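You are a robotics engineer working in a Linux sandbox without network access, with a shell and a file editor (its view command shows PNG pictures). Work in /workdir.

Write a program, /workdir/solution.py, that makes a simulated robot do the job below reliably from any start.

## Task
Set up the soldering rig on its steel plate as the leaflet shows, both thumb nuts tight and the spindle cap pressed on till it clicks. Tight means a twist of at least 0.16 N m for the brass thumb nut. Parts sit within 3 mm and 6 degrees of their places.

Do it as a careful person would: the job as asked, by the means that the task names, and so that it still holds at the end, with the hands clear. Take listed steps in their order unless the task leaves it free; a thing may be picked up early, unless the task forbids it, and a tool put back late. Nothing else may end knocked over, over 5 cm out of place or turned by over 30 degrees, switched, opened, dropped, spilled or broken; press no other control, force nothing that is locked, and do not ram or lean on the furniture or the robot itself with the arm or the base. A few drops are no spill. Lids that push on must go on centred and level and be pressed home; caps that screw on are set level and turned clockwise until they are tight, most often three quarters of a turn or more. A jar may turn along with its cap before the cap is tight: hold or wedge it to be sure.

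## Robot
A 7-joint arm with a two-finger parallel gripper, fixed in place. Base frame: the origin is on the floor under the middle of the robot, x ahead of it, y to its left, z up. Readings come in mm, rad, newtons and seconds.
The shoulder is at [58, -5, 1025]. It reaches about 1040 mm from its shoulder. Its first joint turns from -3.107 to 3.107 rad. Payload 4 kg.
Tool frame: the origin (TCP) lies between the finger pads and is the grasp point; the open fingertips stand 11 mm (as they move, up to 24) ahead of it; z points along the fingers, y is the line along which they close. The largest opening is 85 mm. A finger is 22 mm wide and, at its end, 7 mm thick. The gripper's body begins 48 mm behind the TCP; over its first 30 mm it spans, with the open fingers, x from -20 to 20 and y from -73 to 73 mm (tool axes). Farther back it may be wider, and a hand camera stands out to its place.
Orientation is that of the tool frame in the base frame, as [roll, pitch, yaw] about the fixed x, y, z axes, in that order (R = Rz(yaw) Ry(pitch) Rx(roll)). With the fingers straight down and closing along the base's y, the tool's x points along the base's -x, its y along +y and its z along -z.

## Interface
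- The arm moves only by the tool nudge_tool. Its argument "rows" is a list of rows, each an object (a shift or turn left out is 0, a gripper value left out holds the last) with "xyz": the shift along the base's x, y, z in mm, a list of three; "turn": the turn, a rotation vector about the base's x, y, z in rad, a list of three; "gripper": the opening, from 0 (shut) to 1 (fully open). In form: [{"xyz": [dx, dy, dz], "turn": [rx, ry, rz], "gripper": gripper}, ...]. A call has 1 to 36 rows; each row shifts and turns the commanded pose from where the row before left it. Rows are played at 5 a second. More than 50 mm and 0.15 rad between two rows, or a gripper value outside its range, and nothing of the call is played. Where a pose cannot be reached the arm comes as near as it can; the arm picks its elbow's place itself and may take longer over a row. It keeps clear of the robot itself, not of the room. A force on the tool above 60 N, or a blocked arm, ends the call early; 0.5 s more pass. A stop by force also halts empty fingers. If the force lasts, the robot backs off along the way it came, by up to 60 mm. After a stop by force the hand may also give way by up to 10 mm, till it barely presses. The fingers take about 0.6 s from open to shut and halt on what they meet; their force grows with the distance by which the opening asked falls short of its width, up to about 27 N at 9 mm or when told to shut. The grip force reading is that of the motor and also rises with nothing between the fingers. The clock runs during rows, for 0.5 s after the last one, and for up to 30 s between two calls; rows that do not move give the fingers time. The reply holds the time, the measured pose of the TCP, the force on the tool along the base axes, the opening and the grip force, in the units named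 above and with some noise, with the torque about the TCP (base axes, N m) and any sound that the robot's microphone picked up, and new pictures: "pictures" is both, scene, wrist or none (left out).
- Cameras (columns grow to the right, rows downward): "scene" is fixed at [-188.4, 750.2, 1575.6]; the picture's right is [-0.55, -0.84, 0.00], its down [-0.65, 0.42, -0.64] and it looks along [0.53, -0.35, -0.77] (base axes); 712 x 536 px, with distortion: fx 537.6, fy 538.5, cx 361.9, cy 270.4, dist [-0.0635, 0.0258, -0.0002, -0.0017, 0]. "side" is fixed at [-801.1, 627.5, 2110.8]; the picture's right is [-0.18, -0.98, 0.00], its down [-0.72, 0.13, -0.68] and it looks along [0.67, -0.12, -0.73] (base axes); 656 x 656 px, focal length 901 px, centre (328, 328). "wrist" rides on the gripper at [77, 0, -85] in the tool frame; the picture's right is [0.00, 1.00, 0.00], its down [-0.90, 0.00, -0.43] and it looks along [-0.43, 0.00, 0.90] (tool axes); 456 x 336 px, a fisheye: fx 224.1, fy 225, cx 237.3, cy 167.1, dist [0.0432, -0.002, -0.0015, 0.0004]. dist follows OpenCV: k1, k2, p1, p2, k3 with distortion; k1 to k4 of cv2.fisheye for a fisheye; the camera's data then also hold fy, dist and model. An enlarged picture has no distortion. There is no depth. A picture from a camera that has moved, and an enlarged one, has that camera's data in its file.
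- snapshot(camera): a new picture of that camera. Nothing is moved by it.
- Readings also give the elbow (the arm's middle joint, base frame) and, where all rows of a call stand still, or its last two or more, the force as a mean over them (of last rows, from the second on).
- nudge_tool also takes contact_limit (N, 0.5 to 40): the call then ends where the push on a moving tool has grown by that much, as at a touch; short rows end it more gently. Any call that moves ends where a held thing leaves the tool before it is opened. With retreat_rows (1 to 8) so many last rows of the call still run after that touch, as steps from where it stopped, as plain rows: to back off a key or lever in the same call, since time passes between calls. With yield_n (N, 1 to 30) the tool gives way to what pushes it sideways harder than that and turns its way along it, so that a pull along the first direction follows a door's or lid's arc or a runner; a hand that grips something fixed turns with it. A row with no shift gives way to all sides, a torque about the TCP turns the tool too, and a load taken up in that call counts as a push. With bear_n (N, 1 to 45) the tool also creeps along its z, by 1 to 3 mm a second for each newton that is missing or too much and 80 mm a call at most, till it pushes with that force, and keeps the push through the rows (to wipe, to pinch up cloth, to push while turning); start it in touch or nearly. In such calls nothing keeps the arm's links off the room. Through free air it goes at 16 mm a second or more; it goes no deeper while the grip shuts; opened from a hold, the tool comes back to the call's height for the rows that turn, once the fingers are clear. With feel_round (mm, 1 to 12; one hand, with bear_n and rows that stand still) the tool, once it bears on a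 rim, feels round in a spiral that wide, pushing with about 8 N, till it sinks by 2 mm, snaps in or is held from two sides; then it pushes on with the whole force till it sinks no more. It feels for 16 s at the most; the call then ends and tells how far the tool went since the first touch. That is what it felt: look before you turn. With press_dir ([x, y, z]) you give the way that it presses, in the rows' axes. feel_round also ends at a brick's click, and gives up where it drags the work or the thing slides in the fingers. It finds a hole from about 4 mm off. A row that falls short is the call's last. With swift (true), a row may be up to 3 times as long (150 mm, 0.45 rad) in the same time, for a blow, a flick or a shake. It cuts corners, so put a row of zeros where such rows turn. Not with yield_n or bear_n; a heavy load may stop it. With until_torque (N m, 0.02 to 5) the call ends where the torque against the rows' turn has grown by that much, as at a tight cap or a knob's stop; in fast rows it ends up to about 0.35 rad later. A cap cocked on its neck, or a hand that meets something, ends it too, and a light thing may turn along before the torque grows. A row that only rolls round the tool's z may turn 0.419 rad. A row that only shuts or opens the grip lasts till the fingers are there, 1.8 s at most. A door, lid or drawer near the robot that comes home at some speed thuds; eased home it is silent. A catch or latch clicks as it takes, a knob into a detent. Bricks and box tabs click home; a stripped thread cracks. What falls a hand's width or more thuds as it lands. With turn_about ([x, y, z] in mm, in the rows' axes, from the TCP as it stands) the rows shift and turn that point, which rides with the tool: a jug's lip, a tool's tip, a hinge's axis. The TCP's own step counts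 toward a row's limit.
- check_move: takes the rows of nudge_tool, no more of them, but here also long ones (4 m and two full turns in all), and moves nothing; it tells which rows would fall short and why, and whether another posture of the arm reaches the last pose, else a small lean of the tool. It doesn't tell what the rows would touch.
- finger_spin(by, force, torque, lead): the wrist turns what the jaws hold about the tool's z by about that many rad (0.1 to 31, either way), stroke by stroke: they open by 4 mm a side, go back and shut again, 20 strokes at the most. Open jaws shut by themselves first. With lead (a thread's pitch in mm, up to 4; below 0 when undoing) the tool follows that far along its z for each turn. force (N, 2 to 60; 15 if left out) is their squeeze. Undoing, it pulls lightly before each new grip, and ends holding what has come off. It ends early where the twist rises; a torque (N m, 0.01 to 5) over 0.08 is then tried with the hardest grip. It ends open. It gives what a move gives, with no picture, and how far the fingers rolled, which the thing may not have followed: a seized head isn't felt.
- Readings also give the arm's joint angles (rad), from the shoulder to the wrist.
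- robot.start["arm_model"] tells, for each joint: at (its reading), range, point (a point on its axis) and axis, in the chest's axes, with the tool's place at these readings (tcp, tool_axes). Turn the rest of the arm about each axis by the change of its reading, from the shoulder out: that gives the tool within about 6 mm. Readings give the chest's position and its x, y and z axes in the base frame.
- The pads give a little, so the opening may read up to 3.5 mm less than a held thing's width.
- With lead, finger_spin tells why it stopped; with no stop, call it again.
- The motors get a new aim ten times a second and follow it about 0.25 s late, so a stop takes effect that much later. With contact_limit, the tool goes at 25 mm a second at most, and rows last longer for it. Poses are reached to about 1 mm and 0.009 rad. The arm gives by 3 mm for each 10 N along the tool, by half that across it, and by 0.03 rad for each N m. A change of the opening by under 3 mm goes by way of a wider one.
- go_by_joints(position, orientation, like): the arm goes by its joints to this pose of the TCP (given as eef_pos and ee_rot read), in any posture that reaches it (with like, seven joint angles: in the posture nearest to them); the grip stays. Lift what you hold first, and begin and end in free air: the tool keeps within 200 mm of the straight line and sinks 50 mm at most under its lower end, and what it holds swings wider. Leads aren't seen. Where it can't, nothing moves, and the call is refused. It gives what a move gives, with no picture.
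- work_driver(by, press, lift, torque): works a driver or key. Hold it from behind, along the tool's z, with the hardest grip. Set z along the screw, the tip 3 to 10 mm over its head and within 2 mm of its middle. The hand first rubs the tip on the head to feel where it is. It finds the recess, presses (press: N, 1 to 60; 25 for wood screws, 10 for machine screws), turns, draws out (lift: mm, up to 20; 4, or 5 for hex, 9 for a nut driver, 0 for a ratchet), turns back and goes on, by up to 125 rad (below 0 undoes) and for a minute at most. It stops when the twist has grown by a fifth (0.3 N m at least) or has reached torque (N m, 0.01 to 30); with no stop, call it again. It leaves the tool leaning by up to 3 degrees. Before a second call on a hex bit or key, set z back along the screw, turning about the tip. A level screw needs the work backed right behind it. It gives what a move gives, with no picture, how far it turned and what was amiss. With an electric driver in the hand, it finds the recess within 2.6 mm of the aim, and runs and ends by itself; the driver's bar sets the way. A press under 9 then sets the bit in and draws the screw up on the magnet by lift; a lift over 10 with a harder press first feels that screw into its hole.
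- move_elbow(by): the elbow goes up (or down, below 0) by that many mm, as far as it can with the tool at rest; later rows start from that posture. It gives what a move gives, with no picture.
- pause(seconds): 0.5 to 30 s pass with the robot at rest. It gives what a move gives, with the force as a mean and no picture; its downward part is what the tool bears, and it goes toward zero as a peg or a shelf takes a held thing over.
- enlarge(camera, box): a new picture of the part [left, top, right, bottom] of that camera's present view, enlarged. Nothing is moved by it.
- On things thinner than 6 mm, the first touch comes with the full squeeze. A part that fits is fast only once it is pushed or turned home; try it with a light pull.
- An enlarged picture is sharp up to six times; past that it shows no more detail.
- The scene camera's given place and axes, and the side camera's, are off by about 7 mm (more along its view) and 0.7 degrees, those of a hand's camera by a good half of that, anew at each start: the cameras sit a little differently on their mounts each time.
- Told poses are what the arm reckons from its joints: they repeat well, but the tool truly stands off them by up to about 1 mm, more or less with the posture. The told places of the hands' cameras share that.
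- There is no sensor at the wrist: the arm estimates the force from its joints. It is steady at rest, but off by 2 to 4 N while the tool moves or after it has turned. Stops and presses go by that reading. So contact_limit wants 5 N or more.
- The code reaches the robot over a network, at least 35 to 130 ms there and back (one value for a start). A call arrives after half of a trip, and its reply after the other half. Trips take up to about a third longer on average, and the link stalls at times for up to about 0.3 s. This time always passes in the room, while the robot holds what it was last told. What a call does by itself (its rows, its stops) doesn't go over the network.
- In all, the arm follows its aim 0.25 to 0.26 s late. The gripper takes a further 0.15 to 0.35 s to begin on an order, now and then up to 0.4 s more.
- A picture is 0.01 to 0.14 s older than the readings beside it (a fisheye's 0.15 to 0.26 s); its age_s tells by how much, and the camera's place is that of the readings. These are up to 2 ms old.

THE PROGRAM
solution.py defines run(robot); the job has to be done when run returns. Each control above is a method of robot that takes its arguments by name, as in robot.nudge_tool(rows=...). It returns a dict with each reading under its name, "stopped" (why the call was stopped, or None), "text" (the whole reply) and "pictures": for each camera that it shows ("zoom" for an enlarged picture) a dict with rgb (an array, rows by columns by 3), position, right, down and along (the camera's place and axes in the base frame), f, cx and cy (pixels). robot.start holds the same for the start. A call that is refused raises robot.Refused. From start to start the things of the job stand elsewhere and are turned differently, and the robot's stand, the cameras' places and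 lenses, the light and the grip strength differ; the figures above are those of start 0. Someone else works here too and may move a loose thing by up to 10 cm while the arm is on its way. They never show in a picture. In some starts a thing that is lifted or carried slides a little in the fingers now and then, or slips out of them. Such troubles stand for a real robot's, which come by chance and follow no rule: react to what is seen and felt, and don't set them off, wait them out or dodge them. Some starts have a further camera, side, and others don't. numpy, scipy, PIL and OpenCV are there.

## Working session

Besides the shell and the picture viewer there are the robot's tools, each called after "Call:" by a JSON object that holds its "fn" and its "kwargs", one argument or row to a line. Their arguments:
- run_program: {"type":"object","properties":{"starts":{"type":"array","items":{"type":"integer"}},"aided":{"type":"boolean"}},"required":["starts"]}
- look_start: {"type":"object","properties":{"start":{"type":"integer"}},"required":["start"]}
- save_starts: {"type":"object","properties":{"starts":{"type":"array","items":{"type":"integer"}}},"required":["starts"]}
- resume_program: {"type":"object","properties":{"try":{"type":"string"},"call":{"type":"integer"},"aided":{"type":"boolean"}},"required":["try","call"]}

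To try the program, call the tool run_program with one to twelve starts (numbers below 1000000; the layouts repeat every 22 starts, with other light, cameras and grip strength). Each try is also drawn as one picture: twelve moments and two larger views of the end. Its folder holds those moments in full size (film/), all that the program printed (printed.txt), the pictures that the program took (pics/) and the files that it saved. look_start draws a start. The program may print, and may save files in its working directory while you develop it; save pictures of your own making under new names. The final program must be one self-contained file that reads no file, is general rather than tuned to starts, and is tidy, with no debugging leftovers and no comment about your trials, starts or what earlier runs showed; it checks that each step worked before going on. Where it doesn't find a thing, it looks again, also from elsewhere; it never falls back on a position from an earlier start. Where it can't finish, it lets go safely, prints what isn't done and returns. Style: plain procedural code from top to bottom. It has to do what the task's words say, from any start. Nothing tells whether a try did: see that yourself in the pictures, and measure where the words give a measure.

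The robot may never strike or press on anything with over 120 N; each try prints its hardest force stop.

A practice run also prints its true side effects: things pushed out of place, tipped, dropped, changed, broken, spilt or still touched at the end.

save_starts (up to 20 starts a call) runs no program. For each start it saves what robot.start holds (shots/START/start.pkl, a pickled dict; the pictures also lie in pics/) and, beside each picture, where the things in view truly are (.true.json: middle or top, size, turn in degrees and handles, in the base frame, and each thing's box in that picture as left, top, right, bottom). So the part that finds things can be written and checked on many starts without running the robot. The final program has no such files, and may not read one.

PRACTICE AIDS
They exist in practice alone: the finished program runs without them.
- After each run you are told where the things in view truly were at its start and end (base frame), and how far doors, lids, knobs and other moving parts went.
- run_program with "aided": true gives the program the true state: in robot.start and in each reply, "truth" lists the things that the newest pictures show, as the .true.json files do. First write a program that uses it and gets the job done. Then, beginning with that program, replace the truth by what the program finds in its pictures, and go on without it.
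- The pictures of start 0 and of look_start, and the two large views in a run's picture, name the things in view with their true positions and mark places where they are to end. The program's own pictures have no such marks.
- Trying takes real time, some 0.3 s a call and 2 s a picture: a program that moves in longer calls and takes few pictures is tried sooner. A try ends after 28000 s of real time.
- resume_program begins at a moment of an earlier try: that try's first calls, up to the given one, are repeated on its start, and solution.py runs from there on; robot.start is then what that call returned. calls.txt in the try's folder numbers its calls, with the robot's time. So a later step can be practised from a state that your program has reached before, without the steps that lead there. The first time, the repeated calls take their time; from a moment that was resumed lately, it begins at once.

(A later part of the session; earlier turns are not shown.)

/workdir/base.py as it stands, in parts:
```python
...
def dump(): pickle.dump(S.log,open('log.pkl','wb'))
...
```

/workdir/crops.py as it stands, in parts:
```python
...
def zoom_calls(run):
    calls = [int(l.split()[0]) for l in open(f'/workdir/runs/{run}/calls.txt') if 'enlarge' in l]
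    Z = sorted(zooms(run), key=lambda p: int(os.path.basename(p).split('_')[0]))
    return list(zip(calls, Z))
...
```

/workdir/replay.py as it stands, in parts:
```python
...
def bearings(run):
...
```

Call:
{"fn": "run_program", "kwargs": {
  "starts": [20,21,110,111,113,114,116,117,120],
  "aided": false
}}

```text
start 20: the program ran to its end; ended at 1351 s after 539 calls; force stops 0; side effects: none; picture: runs/033_start20/film.png
truly, at the start (base frame, mm): steel base plate middle [421.0, 513.0, 765.0], turned -52.0 degrees; green carrier plate middle [288.0, 413.0, 758.0], turned -50.0 degrees; blue repair board middle [249.0, 680.0, 758.0], turned -45.0 degrees; black spacer middle [182.0, 483.0, 749.0], turned -176.0 degrees; red toe clamp middle [177.0, 664.0, 757.0], turned -45.0 degrees; black spacer middle [478.0, 636.0, 749.0], turned 135.0 degrees; red toe clamp middle [228.0, 613.0, 757.0], turned -45.0 degrees; reel spindle middle [91.0, 683.0, 767.0], turned -106.0 degrees; blue solder spool middle [393.0, 307.0, 754.0], turned 27.0 degrees; square steel dish middle [333.0, 761.0, 746.0], turned 99.0 degrees; yellow tip sponge middle [284.0, 848.0, 749.0], turned 108.0 degrees; brass wool tin middle [539.0, 256.0, 755.0], turned 89.0 degrees; shut flux jar middle [557.0, 371.0, 760.0], turned -36.0 degrees; grey iron cradle middle [639.0, 396.0, 757.0], turned 20.0 degrees; cordless iron middle [733.0, 353.0, 749.0], turned -157.0 degrees; brass thumb nut middle [280.0, 608.0, 748.0], turned -121.0 degrees
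truly, at the end (base frame, mm): steel base plate middle [421.0, 513.0, 765.0], turned -52.0 degrees; green carrier plate middle [360.0, 513.0, 773.0], turned -52.0 degrees; blue repair board middle [360.0, 513.0, 777.0], turned -52.0 degrees; black spacer middle [398.0, 465.0, 760.0], turned -108.0 degrees; red toe clamp middle [393.0, 469.0, 779.0], turned -52.0 degrees; black spacer middle [322.0, 562.0, 760.0], turned -152.0 degrees; red toe clamp middle [325.0, 556.0, 779.0], turned 128.0 degrees; reel spindle middle [91.0, 683.0, 767.0], turned -106.0 degrees; blue solder spool middle [393.0, 307.0, 754.0], turned 27.0 degrees; square steel dish middle [333.0, 761.0, 746.0], turned 99.0 degrees; yellow tip sponge middle [284.0, 848.0, 749.0], turned 108.0 degrees; brass wool tin middle [539.0, 256.0, 755.0], turned 89.0 degrees; shut flux jar middle [557.0, 371.0, 760.0], turned -36.0 degrees; grey iron cradle middle [632.0, 436.0, 754.0], turned -3.0 degrees; cordless iron middle [733.0, 353.0, 749.0], turned -157.0 degrees; brass thumb nut middle [398.0, 465.0, 789.0], turned 13.0 degrees
Step 1: the spacer is in place.
Step 2: the spacer is in place.
Step 3: the carrier is in place.
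Step 4: the board is in place.
Step 5: the clamp is in place.
Step 6: the clamp is in place.
Step 7: the nut is in place.
Step 8: the nut is in place.
The cradle has slipped out of the fingers.
The cradle is not where it was; the table is searched.
The cradle is not where it was; the table is searched.
The cradle is not where it was; the table is searched.
The cradle is not where it was; the table is searched.
The cradle is not where it was; the table is searched.
The cradle is not where it was; the table is searched.
The cradle is not where it was; the table is searched.
Not done: cradle, dish, jar, tin, sponge, spindle, spool, cap, iron

start 21: the program ran to its end; ended at 1236 s after 574 calls; force stops 0; side effects: none; picture: runs/033_start21/film.png
truly, at the start (base frame, mm): steel base plate middle [375.0, 417.0, 765.0], turned -45.0 degrees; green carrier plate middle [285.0, 292.0, 758.0], turned -42.0 degrees; blue repair board middle [226.0, 563.0, 758.0], turned -45.0 degrees; black spacer middle [83.0, 430.0, 749.0], turned -157.0 degrees; red toe clamp middle [155.0, 546.0, 757.0], turned -45.0 degrees; black spacer middle [252.0, 238.0, 749.0], turned -53.0 degrees; red toe clamp middle [206.0, 496.0, 757.0], turned -45.0 degrees; reel spindle middle [48.0, 602.0, 767.0], turned -67.0 degrees; blue solder spool middle [562.0, 103.0, 754.0], turned -119.0 degrees; square steel dish middle [337.0, 627.0, 746.0], turned -9.0 degrees; yellow tip sponge middle [320.0, 812.0, 749.0], turned -150.0 degrees; brass wool tin middle [450.0, 144.0, 755.0], turned 39.0 degrees; shut flux jar middle [462.0, 274.0, 760.0], turned 39.0 degrees; grey iron cradle middle [731.0, 277.0, 757.0], turned -68.0 degrees; cordless iron middle [536.0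, 281.0, 749.0], turned -137.0 degrees; brass thumb nut middle [116.0, 608.0, 746.0], turned 35.0 degrees
truly, at the end (base frame, mm): steel base plate middle [375.0, 417.0, 765.0], turned -45.0 degrees; green carrier plate middle [314.0, 410.0, 773.0], turned 135.0 degrees; blue repair board middle [314.0, 410.0, 777.0], turned -44.0 degrees; black spacer middle [357.0, 366.0, 760.0], turned -60.0 degrees; red toe clamp middle [275.0, 449.0, 779.0], turned 135.0 degrees; black spacer middle [270.0, 455.0, 760.0], turned 30.0 degrees; red toe clamp middle [353.0, 372.0, 779.0], turned -45.0 degrees; reel spindle middle [404.0, 326.0, 781.0], turned -97.0 degrees; blue solder spool middle [405.0, 326.0, 782.0], turned -89.0 degrees; square steel dish middle [331.0, 492.0, 757.0], turned -45.0 degrees; yellow tip sponge middle [330.0, 493.0, 763.0], turned 135.0 degrees; brass wool tin middle [384.0, 439.0, 766.0], turned 65.0 degrees; shut flux jar middle [434.0, 390.0, 771.0], turned -141.0 degrees; grey iron cradle middle [452.0, 441.0, 768.0], turned 135.0 degrees; cordless iron middle [426.0, 467.0, 786.0], turned -45.0 degrees; brass thumb nut middle [270.0, 454.0, 789.0], turned -2.0 degrees
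Step 1: the spacer is in place.
Step 2: the spacer is in place.
Step 3: the carrier is in place.
Step 4: the board is in place.
Step 5: the clamp is in place.
Step 6: the clamp is in place.
Step 7: the nut is in place.
Step 8: the nut is in place.
Step 9: the cradle is in place.
Step 10: the dish is in place.
Step 11: the jar is in place.
Step 12: the tin is in place.
Step 13: the sponge is in place.
Step 14: the spindle is in place.
Step 15: the spool is in place.
Step 16: the cap is in place.
Step 17: the iron is in place.

start 110: the program ran to its end; ended at 1111 s after 493 calls; force stops 0; side effects: none; picture: runs/033_start110/film.png
truly, at the start (base frame, mm): steel base plate middle [410.0, 453.0, 765.0], turned -45.0 degrees; green carrier plate middle [311.0, 327.0, 758.0], turned -48.0 degrees; blue repair board middle [249.0, 610.0, 758.0], turned -45.0 degrees; black spacer middle [202.0, 718.0, 749.0], turned 55.0 degrees; red toe clamp middle [177.0, 593.0, 757.0], turned -45.0 degrees; black spacer middle [172.0, 677.0, 749.0], turned 147.0 degrees; red toe clamp middle [228.0, 542.0, 757.0], turned -45.0 degrees; reel spindle middle [208.0, 385.0, 767.0], turned 151.0 degrees; blue solder spool middle [445.0, 182.0, 754.0], turned 123.0 degrees; square steel dish middle [341.0, 680.0, 746.0], turned 35.0 degrees; yellow tip sponge middle [119.0, 643.0, 749.0], turned -147.0 degrees; brass wool tin middle [697.0, 263.0, 755.0], turned 23.0 degrees; shut flux jar middle [626.0, 308.0, 760.0], turned 31.0 degrees; grey iron cradle middle [742.0, 358.0, 757.0], turned -106.0 degrees; cordless iron middle [551.0, 158.0, 749.0], turned 32.0 degrees; brass thumb nut middle [526.0, 291.0, 746.0], turned 174.0 degrees
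truly, at the end (base frame, mm): steel base plate middle [410.0, 453.0, 765.0], turned -45.0 degrees; green carrier plate middle [349.0, 445.0, 773.0], turned 135.0 degrees; blue repair board middle [348.0, 445.0, 777.0], turned -45.0 degrees; black spacer middle [305.0, 489.0, 760.0], turned 112.0 degrees; red toe clamp middle [309.0, 484.0, 779.0], turned 134.0 degrees; black spacer middle [393.0, 402.0, 760.0], turned -133.0 degrees; red toe clamp middle [387.0, 406.0, 779.0], turned -45.0 degrees; reel spindle middle [439.0, 361.0, 781.0], turned -95.0 degrees; blue solder spool middle [439.0, 362.0, 782.0], turned -81.0 degrees; square steel dish middle [366.0, 528.0, 757.0], turned 45.0 degrees; yellow tip sponge middle [365.0, 527.0, 763.0], turned -135.0 degrees; brass wool tin middle [419.0, 474.0, 766.0], turned 158.0 degrees; shut flux jar middle [469.0, 425.0, 771.0], turned -165.0 degrees; grey iron cradle middle [487.0, 476.0, 768.0], turned 135.0 degrees; cordless iron middle [461.0, 502.0, 786.0], turned -45.0 degrees; brass thumb nut middle [305.0, 489.0, 789.0], turned -123.0 degrees
Step 1: the spacer is in place.
Step 2: the spacer is in place.
Step 3: the carrier is in place.
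Step 4: the board is in place.
Step 5: the clamp is in place.
Step 6: the clamp is in place.
Step 7: the nut is in place.
Step 8: the nut is in place.
Step 9: the cradle is in place.
Step 10: the dish is in place.
Step 11: the jar is in place.
Step 12: the tin is in place.
Step 13: the sponge is in place.
Step 14: the spindle is in place.
Step 15: the spool is in place.
Step 16: the cap is in place.
Step 17: the iron is in place.

start 111: the program ran to its end; ended at 1184 s after 504 calls; force stops 0; side effects: none; picture: runs/033_start111/film.png
truly, at the start (base frame, mm): steel base plate middle [413.0, 369.0, 765.0], turned -43.0 degrees; green carrier plate middle [312.0, 272.0, 758.0], turned -44.0 degrees; blue repair board middle [253.0, 508.0, 758.0], turned -53.0 degrees; black spacer middle [90.0, 572.0, 749.0], turned 122.0 degrees; red toe clamp middle [180.0, 502.0, 757.0], turned -53.0 degrees; black spacer middle [298.0, 606.0, 749.0], turned -140.0 degrees; red toe clamp middle [223.0, 444.0, 757.0], turned -53.0 degrees; reel spindle middle [359.0, 598.0, 767.0], turned 69.0 degrees; blue solder spool middle [498.0, 54.0, 754.0], turned -60.0 degrees; square steel dish middle [321.0, 711.0, 746.0], turned -8.0 degrees; yellow tip sponge middle [186.0, 641.0, 749.0], turned -22.0 degrees; brass wool tin middle [403.0, 171.0, 755.0], turned 55.0 degrees; shut flux jar middle [747.0, 250.0, 760.0], turned 99.0 degrees; grey iron cradle middle [550.0, 432.0, 757.0], turned 142.0 degrees; cordless iron middle [611.0, 252.0, 749.0], turned -120.0 degrees; brass thumb nut middle [422.0, 569.0, 746.0], turned -165.0 degrees
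truly, at the end (base frame, mm): steel base plate middle [413.0, 368.0, 765.0], turned -43.0 degrees; green carrier plate middle [352.0, 360.0, 773.0], turned 137.0 degrees; blue repair board middle [352.0, 360.0, 777.0], turned -43.0 degrees; black spacer middle [308.0, 402.0, 760.0], turned -152.0 degrees; red toe clamp middle [393.0, 322.0, 779.0], turned -43.0 degrees; black spacer middle [398.0, 317.0, 760.0], turned -37.0 degrees; red toe clamp middle [312.0, 397.0, 779.0], turned 137.0 degrees; reel spindle middle [445.0, 278.0, 781.0], turned -94.0 degrees; blue solder spool middle [445.0, 278.0, 782.0], turned 67.0 degrees; square steel dish middle [367.0, 443.0, 757.0], turned -43.0 degrees; yellow tip sponge middle [365.0, 442.0, 763.0], turned 47.0 degrees; brass wool tin middle [422.0, 390.0, 766.0], turned -123.0 degrees; shut flux jar middle [473.0, 342.0, 771.0], turned 27.0 degrees; grey iron cradle middle [490.0, 396.0, 768.0], turned -43.0 degrees; cordless iron middle [463.0, 420.0, 786.0], turned -43.0 degrees; brass thumb nut middle [398.0, 317.0, 789.0], turned -103.0 degrees
Step 1: the spacer is in place.
Step 2: the spacer is in place.
Step 3: the carrier is in place.
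Step 4: the board is in place.
Step 5: the clamp is in place.
Step 6: the clamp is in place.
Step 7: the nut is in place.
Step 8: the nut is in place.
Step 9: the cradle is in place.
Step 10: the dish is in place.
Step 11: the jar is in place.
Step 12: the tin is in place.
Step 13: the sponge is in place.
Step 14: the spindle is in place.
Step 15: the spool is in place.
Step 16: the cap is in place.
Step 17: the iron is in place.

start 113: the program ran to its end; ended at 1159 s after 507 calls; force stops 0; side effects: none; picture: runs/033_start113/film.png
truly, at the start (base frame, mm): steel base plate middle [330.0, 383.0, 765.0], turned -40.0 degrees; green carrier plate middle [238.0, 251.0, 758.0], turned -49.0 degrees; blue repair board middle [178.0, 545.0, 758.0], turned -45.0 degrees; black spacer middle [22.0, 651.0, 749.0], turned 82.0 degrees; red toe clamp middle [106.0, 528.0, 757.0], turned -45.0 degrees; black spacer middle [102.0, 402.0, 757.0], turned 139.0 degrees; red toe clamp middle [158.0, 477.0, 757.0], turned -45.0 degrees; reel spindle middle [144.0, 327.0, 767.0], turned 104.0 degrees; blue solder spool middle [378.0, 98.0, 754.0], turned -42.0 degrees; square steel dish middle [230.0, 600.0, 746.0], turned 135.0 degrees; yellow tip sponge middle [-25.0, 502.0, 749.0], turned 129.0 degrees; brass wool tin middle [617.0, 147.0, 755.0], turned -180.0 degrees; shut flux jar middle [406.0, 206.0, 760.0], turned -51.0 degrees; grey iron cradle middle [672.0, 277.0, 757.0], turned 51.0 degrees; cordless iron middle [518.0, 162.0, 749.0], turned 59.0 degrees; brass thumb nut middle [289.0, 576.0, 746.0], turned -165.0 degrees
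truly, at the end (base frame, mm): steel base plate middle [330.0, 383.0, 765.0], turned -40.0 degrees; green carrier plate middle [270.0, 370.0, 773.0], turned 140.0 degrees; blue repair board middle [270.0, 370.0, 777.0], turned -40.0 degrees; black spacer middle [317.0, 331.0, 760.0], turned -178.0 degrees; red toe clamp middle [228.0, 406.0, 779.0], turned 140.0 degrees; black spacer middle [223.0, 411.0, 760.0], turned 160.0 degrees; red toe clamp middle [311.0, 335.0, 779.0], turned -40.0 degrees; reel spindle middle [367.0, 294.0, 781.0], turned -106.0 degrees; blue solder spool middle [367.0, 294.0, 782.0], turned -32.0 degrees; square steel dish middle [280.0, 454.0, 757.0], turned 140.0 degrees; yellow tip sponge middle [280.0, 454.0, 763.0], turned -130.0 degrees; brass wool tin middle [337.0, 405.0, 766.0], turned -154.0 degrees; shut flux jar middle [391.0, 360.0, 771.0], turned -1.0 degrees; grey iron cradle middle [405.0, 413.0, 768.0], turned 140.0 degrees; cordless iron middle [377.0, 437.0, 786.0], turned -40.0 degrees; brass thumb nut middle [222.0, 411.0, 789.0], turned 113.0 degrees
Step 1: the spacer is in place.
Step 2: the spacer is in place.
Step 3: the carrier is in place.
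Step 4: the board is in place.
Step 5: the clamp is in place.
Step 6: the clamp is in place.
Step 7: the nut is in place.
Step 8: the nut is in place.
Step 9: the cradle is in place.
Step 10: the dish is in place.
Step 11: the jar is in place.
Step 12: the tin is in place.
Step 13: the sponge is in place.
Step 14: the spindle is in place.
Step 15: the spool is in place.
Step 16: the cap is in place.
Step 17: the iron is in place.

start 114: the program ran to its end; ended at 1168 s after 544 calls; force stops 0; side effects: none; picture: runs/033_start114/film.png
truly, at the start (base frame, mm): steel base plate middle [361.0, 483.0, 765.0], turned -43.0 degrees; green carrier plate middle [266.0, 360.0, 758.0], turned -41.0 degrees; blue repair board middle [175.0, 647.0, 758.0], turned -45.0 degrees; black spacer middle [36.0, 677.0, 749.0], turned -115.0 degrees; red toe clamp middle [104.0, 631.0, 757.0], turned -45.0 degrees; black spacer middle [431.0, 619.0, 749.0], turned 175.0 degrees; red toe clamp middle [154.0, 580.0, 757.0], turned -45.0 degrees; reel spindle middle [178.0, 517.0, 767.0], turned -157.0 degrees; blue solder spool middle [506.0, 148.0, 754.0], turned 79.0 degrees; square steel dish middle [293.0, 685.0, 746.0], turned -31.0 degrees; yellow tip sponge middle [420.0, 818.0, 749.0], turned -129.0 degrees; brass wool tin middle [650.0, 383.0, 755.0], turned 95.0 degrees; shut flux jar middle [499.0, 343.0, 760.0], turned 116.0 degrees; grey iron cradle middle [624.0, 223.0, 757.0], turned -159.0 degrees; cordless iron middle [526.0, 259.0, 749.0], turned 44.0 degrees; brass thumb nut middle [223.0, 717.0, 746.0], turned -15.0 degrees
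truly, at the end (base frame, mm): steel base plate middle [362.0, 483.0, 765.0], turned -43.0 degrees; green carrier plate middle [301.0, 474.0, 773.0], turned 137.0 degrees; blue repair board middle [301.0, 474.0, 777.0], turned -43.0 degrees; black spacer middle [346.0, 432.0, 760.0], turned -67.0 degrees; red toe clamp middle [341.0, 437.0, 779.0], turned -44.0 degrees; black spacer middle [256.0, 516.0, 760.0], turned 116.0 degrees; red toe clamp middle [261.0, 512.0, 779.0], turned 137.0 degrees; reel spindle middle [394.0, 393.0, 781.0], turned -20.0 degrees; blue solder spool middle [395.0, 393.0, 782.0], turned 65.0 degrees; square steel dish middle [316.0, 556.0, 757.0], turned -43.0 degrees; yellow tip sponge middle [315.0, 556.0, 763.0], turned 137.0 degrees; brass wool tin middle [370.0, 504.0, 766.0], turned -142.0 degrees; shut flux jar middle [421.0, 457.0, 771.0], turned 114.0 degrees; grey iron cradle middle [439.0, 510.0, 768.0], turned 137.0 degrees; cordless iron middle [411.0, 535.0, 786.0], turned -43.0 degrees; brass thumb nut middle [346.0, 432.0, 789.0], turned 20.0 degrees
Step 1: the spacer is in place.
Step 2: the spacer is in place.
Step 3: the carrier is in place.
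Step 4: the board is in place.
Step 5: the clamp is in place.
Step 6: the clamp is in place.
Step 7: the nut is in place.
Step 8: the nut is in place.
Step 9: the cradle is in place.
Step 10: the dish is in place.
Step 11: the jar is in place.
Step 12: the tin is in place.
Step 13: the sponge is in place.
Step 14: the spindle is in place.
Step 15: the spool is in place.
Step 16: the cap is in place.
Step 17: the iron is in place.

start 116: the program ran to its end; ended at 1159 s after 533 calls; force stops 0; side effects: none; picture: runs/033_start116/film.png
truly, at the start (base frame, mm): steel base plate middle [369.0, 407.0, 765.0], turned -49.0 degrees; green carrier plate middle [246.0, 296.0, 758.0], turned -45.0 degrees; blue repair board middle [213.0, 574.0, 758.0], turned -45.0 degrees; black spacer middle [154.0, 668.0, 749.0], turned -79.0 degrees; red toe clamp middle [142.0, 558.0, 757.0], turned -45.0 degrees; black spacer middle [95.0, 597.0, 749.0], turned 33.0 degrees; red toe clamp middle [193.0, 507.0, 757.0], turned -45.0 degrees; reel spindle middle [34.0, 524.0, 767.0], turned -15.0 degrees; blue solder spool middle [541.0, 278.0, 754.0], turned -133.0 degrees; square steel dish middle [295.0, 634.0, 746.0], turned 23.0 degrees; yellow tip sponge middle [215.0, 711.0, 749.0], turned 49.0 degrees; brass wool tin middle [625.0, 340.0, 755.0], turned 44.0 degrees; shut flux jar middle [721.0, 400.0, 760.0], turned -70.0 degrees; grey iron cradle middle [493.0, 503.0, 757.0], turned -33.0 degrees; cordless iron middle [603.0, 173.0, 749.0], turned -92.0 degrees; brass thumb nut middle [177.0, 430.0, 751.0], turned 36.0 degrees
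truly, at the end (base frame, mm): steel base plate middle [369.0, 407.0, 765.0], turned -49.0 degrees; green carrier plate middle [307.0, 404.0, 773.0], turned 131.0 degrees; blue repair board middle [307.0, 404.0, 777.0], turned -49.0 degrees; black spacer middle [348.0, 357.0, 760.0], turned 8.0 degrees; red toe clamp middle [343.0, 362.0, 779.0], turned -49.0 degrees; black spacer middle [267.0, 452.0, 760.0], turned 106.0 degrees; red toe clamp middle [271.0, 446.0, 779.0], turned 131.0 degrees; reel spindle middle [392.0, 313.0, 781.0], turned -78.0 degrees; blue solder spool middle [391.0, 314.0, 782.0], turned -132.0 degrees; square steel dish middle [331.0, 485.0, 757.0], turned -49.0 degrees; yellow tip sponge middle [330.0, 484.0, 763.0], turned 41.0 degrees; brass wool tin middle [380.0, 428.0, 766.0], turned -151.0 degrees; shut flux jar middle [426.0, 375.0, 771.0], turned 51.0 degrees; grey iron cradle middle [447.0, 426.0, 768.0], turned -49.0 degrees; cordless iron middle [423.0, 453.0, 786.0], turned -49.0 degrees; brass thumb nut middle [348.0, 357.0, 789.0], turned -88.0 degrees
Step 1: the spacer is in place.
Step 2: the spacer is in place.
Step 3: the carrier is in place.
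Step 4: the board is in place.
Step 5: the clamp is in place.
Step 6: the clamp is in place.
Step 7: the nut is in place.
Step 8: the nut is in place.
Step 9: the cradle is in place.
Step 10: the dish is in place.
Step 11: the jar is in place.
Step 12: the tin is in place.
Step 13: the sponge is in place.
Step 14: the spindle is in place.
Step 15: the spool is in place.
Step 16: the cap is in place.
Step 17: the iron is in place.

start 117: the program ran to its end; ended at 1219 s after 550 calls; force stops 0; side effects: none; picture: runs/033_start117/film.png
truly, at the start (base frame, mm): steel base plate middle [375.0, 488.0, 765.0], turned -45.0 degrees; green carrier plate middle [252.0, 398.0, 758.0], turned -41.0 degrees; blue repair board middle [213.0, 645.0, 758.0], turned -45.0 degrees; black spacer middle [94.0, 491.0, 749.0], turned -40.0 degrees; red toe clamp middle [142.0, 629.0, 757.0], turned -45.0 degrees; black spacer middle [217.0, 780.0, 749.0], turned 165.0 degrees; red toe clamp middle [193.0, 578.0, 757.0], turned -45.0 degrees; reel spindle middle [151.0, 784.0, 767.0], turned -98.0 degrees; blue solder spool middle [349.0, 269.0, 754.0], turned 61.0 degrees; square steel dish middle [285.0, 699.0, 746.0], turned -153.0 degrees; yellow tip sponge middle [351.0, 865.0, 749.0], turned -84.0 degrees; brass wool tin middle [456.0, 169.0, 755.0], turned -6.0 degrees; shut flux jar middle [565.0, 186.0, 760.0], turned -125.0 degrees; grey iron cradle middle [566.0, 359.0, 757.0], turned -68.0 degrees; cordless iron middle [487.0, 284.0, 749.0], turned 163.0 degrees; brass thumb nut middle [29.0, 598.0, 746.0], turned -167.0 degrees
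truly, at the end (base frame, mm): steel base plate middle [374.0, 488.0, 765.0], turned -45.0 degrees; green carrier plate middle [314.0, 480.0, 773.0], turned 135.0 degrees; blue repair board middle [314.0, 481.0, 776.0], turned -45.0 degrees; black spacer middle [358.0, 437.0, 760.0], turned -86.0 degrees; red toe clamp middle [353.0, 442.0, 779.0], turned -45.0 degrees; black spacer middle [270.0, 524.0, 760.0], turned -141.0 degrees; red toe clamp middle [275.0, 519.0, 779.0], turned 135.0 degrees; reel spindle middle [404.0, 396.0, 781.0], turned -49.0 degrees; blue solder spool middle [405.0, 396.0, 782.0], turned 156.0 degrees; square steel dish middle [331.0, 563.0, 757.0], turned 135.0 degrees; yellow tip sponge middle [332.0, 563.0, 763.0], turned -135.0 degrees; brass wool tin middle [384.0, 508.0, 766.0], turned 68.0 degrees; shut flux jar middle [433.0, 459.0, 771.0], turned -125.0 degrees; grey iron cradle middle [452.0, 512.0, 768.0], turned -45.0 degrees; cordless iron middle [426.0, 537.0, 786.0], turned -45.0 degrees; brass thumb nut middle [357.0, 437.0, 789.0], turned 90.0 degrees
Step 1: the spacer is in place.
Step 2: the spacer is in place.
Step 3: the carrier is in place.
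Step 4: the board is in place.
Step 5: the clamp is in place.
Step 6: the clamp is in place.
Step 7: the nut is in place.
Step 8: the nut is in place.
Step 9: the cradle is in place.
Step 10: the dish is in place.
Step 11: the jar is in place.
Step 12: the tin is in place.
Step 13: the sponge is in place.
Step 14: the spindle is in place.
Step 15: the spool is in place.
Step 16: the cap is in place.
Step 17: the iron is in place.

start 120: the program ran to its end; ended at 1338 s after 612 calls; force stops 0; side effects: none; picture: runs/033_start120/film.png
truly, at the start (base frame, mm): steel base plate middle [343.0, 370.0, 765.0], turned -48.0 degrees; green carrier plate middle [265.0, 241.0, 758.0], turned -49.0 degrees; blue repair board middle [178.0, 539.0, 758.0], turned -45.0 degrees; black spacer middle [149.0, 357.0, 749.0], turned 141.0 degrees; red toe clamp middle [107.0, 523.0, 757.0], turned -45.0 degrees; black spacer middle [-26.0, 508.0, 749.0], turned -77.0 degrees; red toe clamp middle [157.0, 472.0, 757.0], turned -45.0 degrees; reel spindle middle [222.0, 749.0, 767.0], turned 118.0 degrees; blue solder spool middle [385.0, 171.0, 754.0], turned -46.0 degrees; square steel dish middle [335.0, 582.0, 746.0], turned -40.0 degrees; yellow tip sponge middle [206.0, 691.0, 749.0], turned 143.0 degrees; brass wool tin middle [546.0, 364.0, 755.0], turned -164.0 degrees; shut flux jar middle [592.0, 274.0, 760.0], turned -77.0 degrees; grey iron cradle middle [724.0, 374.0, 757.0], turned -119.0 degrees; cordless iron middle [467.0, 123.0, 749.0], turned -153.0 degrees; brass thumb nut middle [47.0, 402.0, 746.0], turned 77.0 degrees
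truly, at the end (base frame, mm): steel base plate middle [343.0, 370.0, 765.0], turned -47.0 degrees; green carrier plate middle [282.0, 365.0, 773.0], turned 133.0 degrees; blue repair board middle [282.0, 365.0, 777.0], turned -47.0 degrees; black spacer middle [324.0, 320.0, 760.0], turned 144.0 degrees; red toe clamp middle [320.0, 324.0, 779.0], turned -47.0 degrees; black spacer middle [241.0, 411.0, 760.0], turned -4.0 degrees; red toe clamp middle [245.0, 406.0, 779.0], turned 132.0 degrees; reel spindle middle [369.0, 277.0, 781.0], turned -44.0 degrees; blue solder spool middle [370.0, 277.0, 782.0], turned 82.0 degrees; square steel dish middle [303.0, 447.0, 757.0], turned -47.0 degrees; yellow tip sponge middle [302.0, 446.0, 763.0], turned -137.0 degrees; brass wool tin middle [354.0, 391.0, 766.0], turned -88.0 degrees; shut flux jar middle [401.0, 339.0, 771.0], turned 100.0 degrees; grey iron cradle middle [422.0, 391.0, 768.0], turned -47.0 degrees; cordless iron middle [397.0, 417.0, 786.0], turned -47.0 degrees; brass thumb nut middle [324.0, 320.0, 789.0], turned -48.0 degrees
Step 1: the spacer is in place.
Step 2: the spacer is in place.
Step 3: the carrier is in place.
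Step 4: the board is in place.
Step 5: the clamp is in place.
Step 6: the clamp is in place.
Step 7: the nut is in place.
Step 8: the nut is in place.
The cradle has slipped out of the fingers.
The cradle is not where it was; the table is searched.
Step 9: the cradle is in place.
Step 10: the dish is in place.
Step 11: the jar is in place.
Step 12: the tin is in place.
The sponge has slipped out of the fingers.
The sponge is not where it was; the table is searched.
Step 13: the sponge is in place.
Step 14: the spindle is in place.
Step 15: the spool is in place.
Step 16: the cap is in place.
Step 17: the iron is in place.
```

View /workdir/runs/033_start20/film.png

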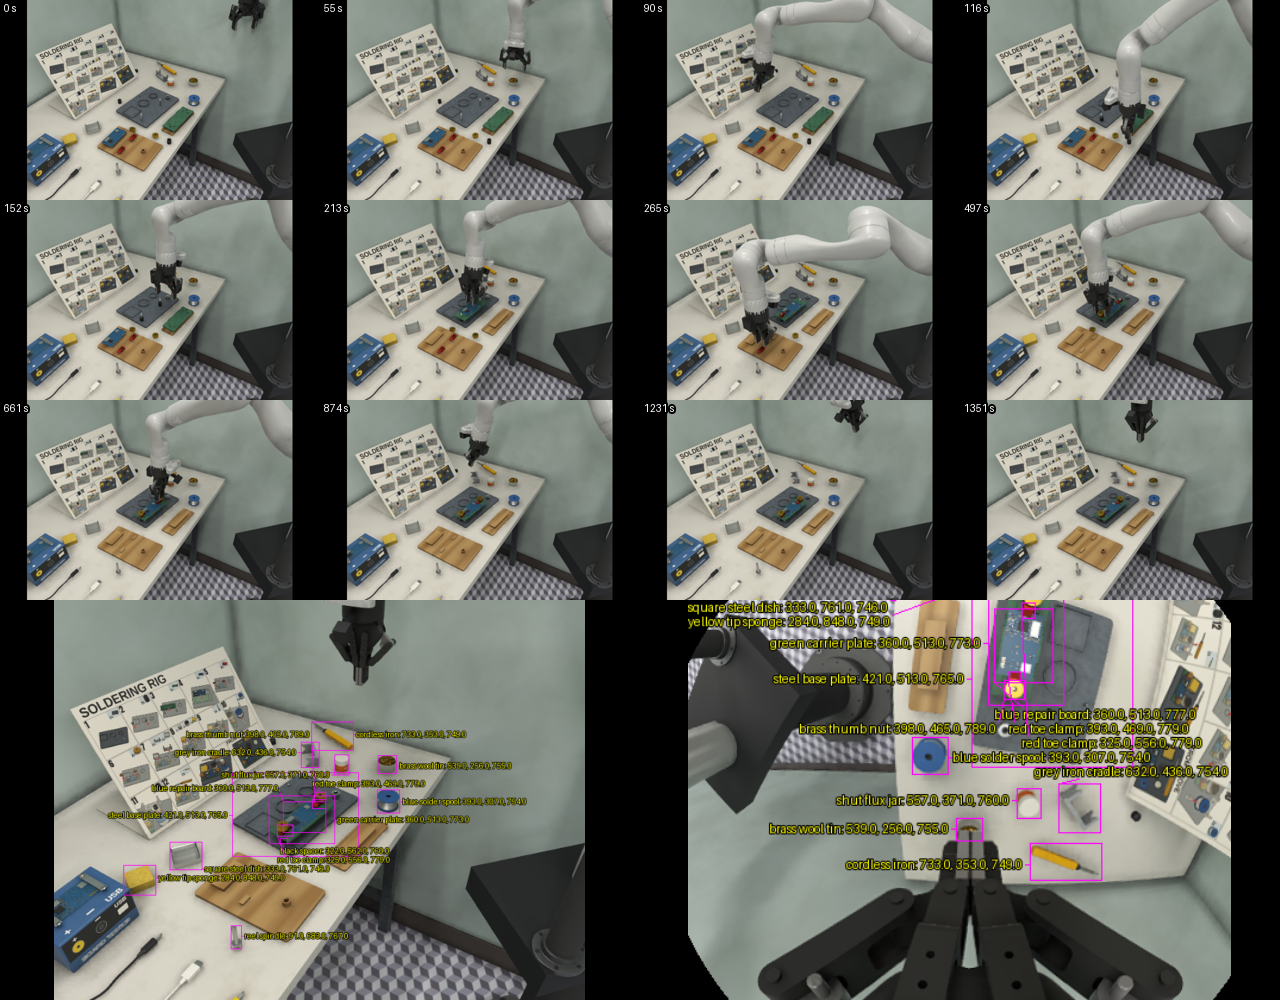

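```bash
cd /workdir; ls runs/033_start20 runs/033_start20/film; ls runs/033_start20/pics | wc -l; sed -n 1,5p runs/033_start20/calls.txt | cut -c1-250; awk '{print $1, $2, $3, $4, $5}' runs/033_start20/calls.txt | sed -n '240,330p' | cut -c1-80 | paste - - ; cat res.sh; cat replay.py; cat src/05_debug.py
```

```text
runs/033_start20:
calls.txt
film
film.png
pics
printed.txt
solution.py

runs/033_start20/film:
00_0s.png
01_55s.png
02_90s.png
03_116s.png
04_152s.png
05_213s.png
06_265s.png
07_497s.png
08_661s.png
09_874s.png
10_1231s.png
11_1351s.png
434
1 2.6 s nudge_tool
2 2.7 s enlarge
3 2.8 s enlarge
4 2.9 s enlarge
5 4.7 s nudge_tool
240 541.5 s nudge_tool 	241 543.0 s nudge_tool 
242 545.4 s nudge_tool 	243 546.9 s nudge_tool 
244 547.9 s nudge_tool 	245 548.0 s enlarge 
246 550.1 s nudge_tool 	247 553.5 s nudge_tool 
248 555.0 s nudge_tool 	249 556.0 s nudge_tool 
250 556.1 s enlarge 	251 557.5 s nudge_tool 
252 559.5 s nudge_tool 	253 561.1 s nudge_tool 
254 562.7 s nudge_tool 	255 564.7 s nudge_tool 
256 566.2 s nudge_tool 	257 567.4 s nudge_tool 
258 567.5 s enlarge 	259 568.6 s nudge_tool 
260 569.8 s nudge_tool 	261 569.9 s enlarge 
262 572.2 s nudge_tool 	263 573.8 s nudge_tool 
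264 575.4 s nudge_tool 	265 577.0 s nudge_tool 
266 578.0 s nudge_tool 	267 578.0 s enlarge 
268 580.5 s nudge_tool 	269 588.3 s nudge_tool 
270 589.9 s nudge_tool 	271 591.1 s nudge_tool 
272 592.0 s nudge_tool 	273 592.1 s enlarge 
274 592.4 s enlarge 	275 594.1 s nudge_tool 
276 595.0 s nudge_tool 	277 596.5 s nudge_tool 
278 660.7 s finger_spin 	279 732.6 s finger_spin 
280 771.6 s finger_spin 	281 796.4 s finger_spin 
282 797.6 s nudge_tool 	283 799.2 s nudge_tool 
284 799.3 s enlarge 	285 800.1 s enlarge 
286 802.8 s nudge_tool 	287 806.0 s nudge_tool 
288 807.2 s nudge_tool 	289 808.4 s nudge_tool 
290 808.4 s enlarge 	291 809.5 s nudge_tool 
292 810.7 s nudge_tool 	293 810.8 s enlarge 
294 812.4 s nudge_tool 	295 815.8 s nudge_tool 
296 817.4 s nudge_tool 	297 819.4 s nudge_tool 
298 820.1 s nudge_tool 	299 824.3 s nudge_tool 
300 825.5 s nudge_tool 	301 825.6 s enlarge 
302 825.7 s enlarge 	303 825.8 s enlarge 
304 827.4 s nudge_tool 	305 828.6 s nudge_tool 
306 828.7 s enlarge 	307 828.8 s enlarge 
308 828.9 s enlarge 	309 831.4 s nudge_tool 
310 833.3 s nudge_tool 	311 833.4 s enlarge 
312 833.5 s enlarge 	313 833.6 s enlarge 
314 835.5 s nudge_tool 	315 836.6 s nudge_tool 
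316 836.7 s enlarge 	317 836.8 s enlarge 
318 836.9 s enlarge 	319 838.5 s nudge_tool 
320 839.6 s nudge_tool 	321 839.7 s enlarge 
322 839.8 s enlarge 	323 839.9 s enlarge 
324 874.3 s nudge_tool 	325 875.5 s nudge_tool 
326 875.6 s enlarge 	327 876.9 s nudge_tool 
328 878.1 s nudge_tool 	329 878.2 s enlarge 
330 879.3 s enlarge 	
#!/bin/bash
# res.sh TRY STEP : build a solution that resumes after that step
cd /workdir; if [ "$2" = survey ]; then echo "RESUME = ('$1', 'survey')" > /tmp/x_res.py; else echo "RESUME = ('$1', $2)" > /tmp/x_res.py; fi; ./build.sh /tmp/x_res.py; grep "STATE $2\$" runs/$1/printed.txt
from d2 import *
import d2
res = pickle.load(open('/workdir/calib.pkl', 'rb'))
def pic(path):
    j = json.load(open(path[:-4] + '.json')); j = {k: (np.array(v) if isinstance(v, list) else v) for k, v in j.items()}
    j['rgb'] = np.ascontiguousarray(cv2.imread(path)[..., ::-1]); return j
def zoom(path, width):
    v = view_of(pic(path)); v.update(hand=v['told'] @ inv(CAMERA_MOUNT), width=width); return v
def zooms(run): return sorted(glob.glob(f'/workdir/runs/{run}/pics/*_zoom*.png'))
def bearings(run):
    now.clear(); things.clear(); now.update({'offset': np.zeros(3), 'mount error': np.eye(4), 'heard': '', 'walls': []})
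    if isinstance(run, int):
        L = survey_log(run); S = [v for v in L if v['tag'] == 'survey']; F = [v for v in L if v['tag'] == 'fing']; lay = run
        class Rb: start = pickle.load(open(f'/workdir/shots/{run}/start.pkl', 'rb'))
    else:
        Z = zooms(run); S = [zoom(p, 85.2) for p in Z[:15]]; F = [zoom(p, w) for p, w in zip(Z[15:17], (49, 85))]; lay = int(run.split('start')[1]) % 22
        class Rb: start = dict(pictures=dict(scene=pic(f'/workdir/runs/{run}/pics/000_scene.png'), wrist=None))
    d2.survey = lambda r, a: S; d2.look_at_fingers = lambda r: F
    get_bearings(Rb)
    return lay, S
if __name__ == '__main__':
    d2.say = lambda *a: None
    for run in sys.argv[1:]:
        t = time.time(); lay, S = bearings(int(run) if run.isdigit() else run); P = res[lay][1]; out = []
        for g in things:
            d = min([norm((g['pose'] - T)[:3, 3]) for n, T in P if n == g['name']] + [999])
            if d > 4 or g['score'] < .16 or lean_of(g['pose']) > .05: out.append(f"{g['name']} d{d:.1f} s{g['score']:.2f} l{np.degrees(lean_of(g['pose'])):.0f}")
        print(run, int(time.time() - t), missing(), ' | '.join(out), flush=True)
        for g in sorted(DEBUG['found'], key=merit_of, reverse=True)[:4] if any(lean_of(g['pose']) > .1 for g in DEBUG['found']) else []:
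            print('      ', g['name'], g['pose'][:3, 3], f"l{np.degrees(lean_of(g['pose'])):.0f} s{g['score']:.2f} m{merit_of(g):.2f}", np.array(g['why']), round(g['spill'], 2), flush=True)
        pickle.dump((dict(now), list(things)), open(f'/tmp/state_{run}.pkl', 'wb'))
import pickle, time #D
np.set_printoptions(precision=2, suppress=True, linewidth=200) #D
DEBUG = dict(calls=0, shown=0) #D
def say(*a): #D
    print(f"[{DEBUG['calls']}]", *[round(float(x), 2) if isinstance(x, (float, np.floating)) else x for x in a]) #D
class Counting: #D
    def __init__(self, robot): self.robot, self.start, self.Refused = robot, robot.start, robot.Refused #D
    def __getattr__(self, name): #D
        def call(**kw): #D
            DEBUG["calls"] += 1 #D
            reply = getattr(self.robot, name)(**kw) #D
            if reply.get("truth"): DEBUG["truth"] = reply["truth"] #D
            extra = [l for l in reply["text"].split("\n") if l.split(":")[0] not in KNOWN_LINES] if name not in ("enlarge", "snapshot", "check_move") else [] #D
            if extra: say("   +", name, extra) #D
            if reply.get("stopped"): say("   >", name, reply.get("stopped")[:70]) #D
            return reply #D
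        return call #D
def show(view, some, tag): #D
    im = np.ascontiguousarray(np.clip(view["rgb"][..., ::-1] * 1.3, 0, 255).astype("u1")) #D
    for thing in some: #D
        _, px, _, w = edge_points(view, SHAPES[thing["name"]], camera(view) @ thing["pose"], 200, covers(view, [thing])) #D
        for q, ww in zip(px, w): cv2.circle(im, tuple(int(v) for v in np.round(q * 16)), 9, (255, 0, 255) if ww > .5 else (255, 255, 0), -1, cv2.LINE_AA, 4) #D
    cv2.putText(im, f"{DEBUG['calls']} {tag}", (4, 16), 0, .55, (0, 0, 255), 2) #D
    cv2.imwrite(f"d{DEBUG['calls']:04d}_{tag}.jpg", im) #D
def save_state(tag): #D
    pickle.dump((DEBUG["calls"], {k: (v.astype("f2") if "room" in k or k == "remoteness" else v) for k, v in now.items()}, things), open(f"state_{tag}.pkl", "wb")); say("STATE", tag) #D
def six(T): return np.r_[T[:3, 3], np.degrees(Rotation.from_matrix(T[:3, :3]).as_rotvec())] #D
KNOWN_LINES = ("clock", "eef_pos", "ee_rot", "ft_force", "mean force", "ft_torque", "width", "gripper_force", "joint angles", "elbow", "chest position", "chest axes", "joints allow a turn about the tool's z of", "stopped", "fingers rolled", "strokes", "truth") #D
TRUE_NAMES = dict(plate="base plate", spacer="spacer", carrier="carrier", board="board", clamp="clamp", nut="nut", cradle="cradle", dish="dish", jar="jar", tin="wool tin", sponge="sponge", spindle="reel spindle", spool="spool", cap="cap", iron="cordless") #D
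def true_error(thing): #D
    same = [t for t in DEBUG.get("truth", []) if TRUE_NAMES[thing["name"]] in t["name"]] #D
    if not same: return "" #D
    t = min(same, key=lambda t: norm(t["centre"] - middle_of(thing))) #D
    return f"TRUE d={np.round(t['centre'] - middle_of(thing), 1)} tilt={t['tilt']}/{np.degrees(lean_of(thing['pose'])):.0f}" #D
```

```bash
cd /workdir; . ./env.sh; cat env.sh; head -20 d2.py; cat build.sh; ls runs/033_start20/pics | grep -v json | sed -n '85,125p' | tr '\n' ' '; cat d59.py | head -40
```

```text
export MALLOC_MMAP_THRESHOLD_=2000000000 MALLOC_TRIM_THRESHOLD_=2000000000 OMP_NUM_THREADS=1 OPENBLAS_NUM_THREADS=1; cd /workdir
import pickle, glob, json, time, sys, os
from lib import mont
from truth import truth
for _f in sorted(glob.glob('/workdir/src/[0-9]*.py')): exec(compile(open(_f).read(),_f,'exec'))
np.set_printoptions(precision=2, suppress=True, linewidth=200)
R=np.radians
def load(path):
    L=pickle.load(open(path,'rb'))
    for v in L: v['slopes']=slopes(v['rgb'],1.0)
    return L
def survey_log(i): return load(glob.glob(f'/workdir/runs/0[01][089]_start{i}/log.pkl')[0] if i!=8 and i!=0 else f'/workdir/runs/{"009" if i==8 else "008"}_start{i}/log.pkl')
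NAMES={'steel base plate':'plate','green carrier plate':'carrier','blue repair board':'board','black spacer':'spacer','red toe clamp':'clamp','reel spindle':'spindle','blue solder spool':'spool','square steel dish':'dish','yellow tip sponge':'sponge','brass wool tin':'tin','shut flux jar':'jar','grey iron cradle':'cradle','cordless iron':'iron','brass thumb nut':'nut'}
def true_pose(t):
    n=NAMES[t['name']]; T=flat(t['centre'][0],t['centre'][1],t['foot_top_z'][0],R(t['yaw']))
    if n=='clamp': T=T@flat(0,0,0,np.pi)@flat(-7,0,0)
    if n=='iron': T=T@flat(0,0,0,np.pi)
    return n,T
def true_poses(i): return [true_pose(t)+(t['tilt'],) for t in truth(i%22)]
def draw(view,items,scale=1,covers=(),img=None,gain=1):
    im=np.clip(view['rgb'][...,::-1]*float(gain),0,255).astype('u1').copy() if img is None else img
#!/bin/bash
# usage: build.sh [extra files]
cd /workdir; cat src/[0-9]*.py "$@" > solution.py; python -m py_compile solution.py && wc -l solution.py
325_zoom.png 330_zoom.png 333_zoom.png 342_zoom.png 343_zoom.png 344_zoom.png 347_zoom.png 348_zoom.png 349_zoom.png 352_zoom.png 353_zoom.png 354_zoom.png 357_zoom.png 358_zoom.png 359_zoom.png 362_zoom.png 363_zoom.png 364_zoom.png 368_zoom.png 371_zoom.png 372_zoom.png 375_zoom.png 378_zoom.png 382_zoom.png 383_zoom.png 384_zoom.png 388_zoom.png 389_zoom.png 390_zoom.png 393_zoom.png 394_zoom.png 395_zoom.png 398_zoom.png 399_zoom.png 400_zoom.png 404_zoom.png 405_zoom.png 406_zoom.png 409_zoom.png 412_zoom.png 413_zoom.png from replay import *
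from crops import zoom_calls
d2.say = lambda *a: None
for run in sys.argv[1:]:
    c, n_, t_ = pickle.load(open(f'/workdir/runs/{run}/state_15.pkl', 'rb')); now.clear(); now.update(n_); things[:] = t_
    iron = [t for t in things if t['name'] == 'iron'][0]
    Z = [p for k, p in zoom_calls(run) if k > c][:2]
    V = [zoom(p, 31) for p in Z]; out = []
    for T in both_ways('iron', iron['pose']):
        t = dict(name='iron', pose=T); refine(V, [t], play_of(t, 3), (4, 3) + FINE)
        for vs in (V[:1], V[1:], V): out.append(f"{score_of(vs, t):.2f}({t['spill']:.2f})")
        out.append('|')
    print(run, *out, flush=True)
```

```bash
cd /workdir; . ./env.sh; cat > d60.py <<'EOF'
from replay import *
from crops import zoom_calls
run='033_start20'
lay,S=bearings(run)
print([(t['name'], t['pose'][:3,3].round()) for t in things])
Z=dict(zoom_calls(run))
print([k for k in Z if 285<k<400])
pickle.dump((dict(now), list(things)), open('/tmp/s20.pkl','wb'))
ims=[cv2.imread(Z[k]) for k in Z if k in (290,293,326,329,330)]
print([i.shape for i in ims])
cv2.imwrite('/tmp/m.png', np.hstack([cv2.resize(i,(400,400)) for i in ims]))
EOF
python3 d60.py
```

```text
[0] plate [418.56 515.45 739.24] -51.47 0.27 0.29
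[0] found sponge [280.94 849.84 739.59] 0.0 0.55 0.55 
[0] found cap [736.4  520.06 738.89] 0.0 0.54 0.54 
[0] found board [246.02 681.73 755.85] 0.0 0.51 0.51 
[0] found spacer [475.19 638.69 739.95] 0.0 0.5 0.5 
[0] found spool [391.56 309.34 738.98] 0.0 0.47 0.47 
[0] found spacer [180.69 484.51 739.3 ] 0.0 0.39 0.39 
[0] found spindle [ 88.72 683.64 739.86] 0.0 0.35 0.35 
[0] found clamp [179.64 660.17 751.74] 0.0 0.32 0.32 
[0] found nut [222.91 527.88 739.49] 0.0 0.3 0.3 
[0] found clamp [230.64 609.47 752.3 ] 0.0 0.29 0.29 
[0] found jar [554.87 373.05 739.19] 0.0 0.26 0.26 
[0] found carrier [286.43 415.24 753.34] 0.0 0.26 0.25 
[0] found nut [278.19 608.64 739.57] 0.0 0.22 0.22 
[0] found cradle [636.03 398.94 739.19] 0.0 0.21 0.21 
[0] found dish [329.33 761.64 740.07] 0.0 0.21 0.21 
[0] found iron [729.88 355.96 739.32] 0.0 0.15 0.13 
[0] found tin [537.78 258.32 739.71] 0.0 0.13 0.13 
[('plate', array([419., 515., 739.])), ('sponge', array([281., 850., 740.])), ('cap', array([736., 520., 739.])), ('board', array([246., 682., 756.])), ('spacer', array([475., 639., 740.])), ('spool', array([392., 309., 739.])), ('spacer', array([181., 485., 739.])), ('spindle', array([ 89., 684., 740.])), ('clamp', array([180., 660., 752.])), ('nut', array([223., 528., 739.])), ('clamp', array([231., 609., 752.])), ('jar', array([555., 373., 739.])), ('carrier', array([286., 415., 753.])), ('nut', array([278., 609., 740.])), ('cradle', array([636., 399., 739.])), ('dish', array([329., 762., 740.])), ('iron', array([730., 356., 739.])), ('tin', array([538., 258., 740.]))]
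[290, 293, 301, 302, 303, 306, 307, 308, 311, 312, 313, 316, 317, 318, 321, 322, 323, 326, 329, 330, 333, 336, 340, 341, 342, 346, 347, 348, 351, 352, 353, 356, 357, 358, 361, 362, 363, 366, 369, 370, 373, 376, 377, 380, 383, 384, 387, 390, 393, 394, 395, 398, 399]
[(456, 456, 3), (456, 456, 3), (456, 456, 3), (456, 456, 3), (456, 456, 3)]
```

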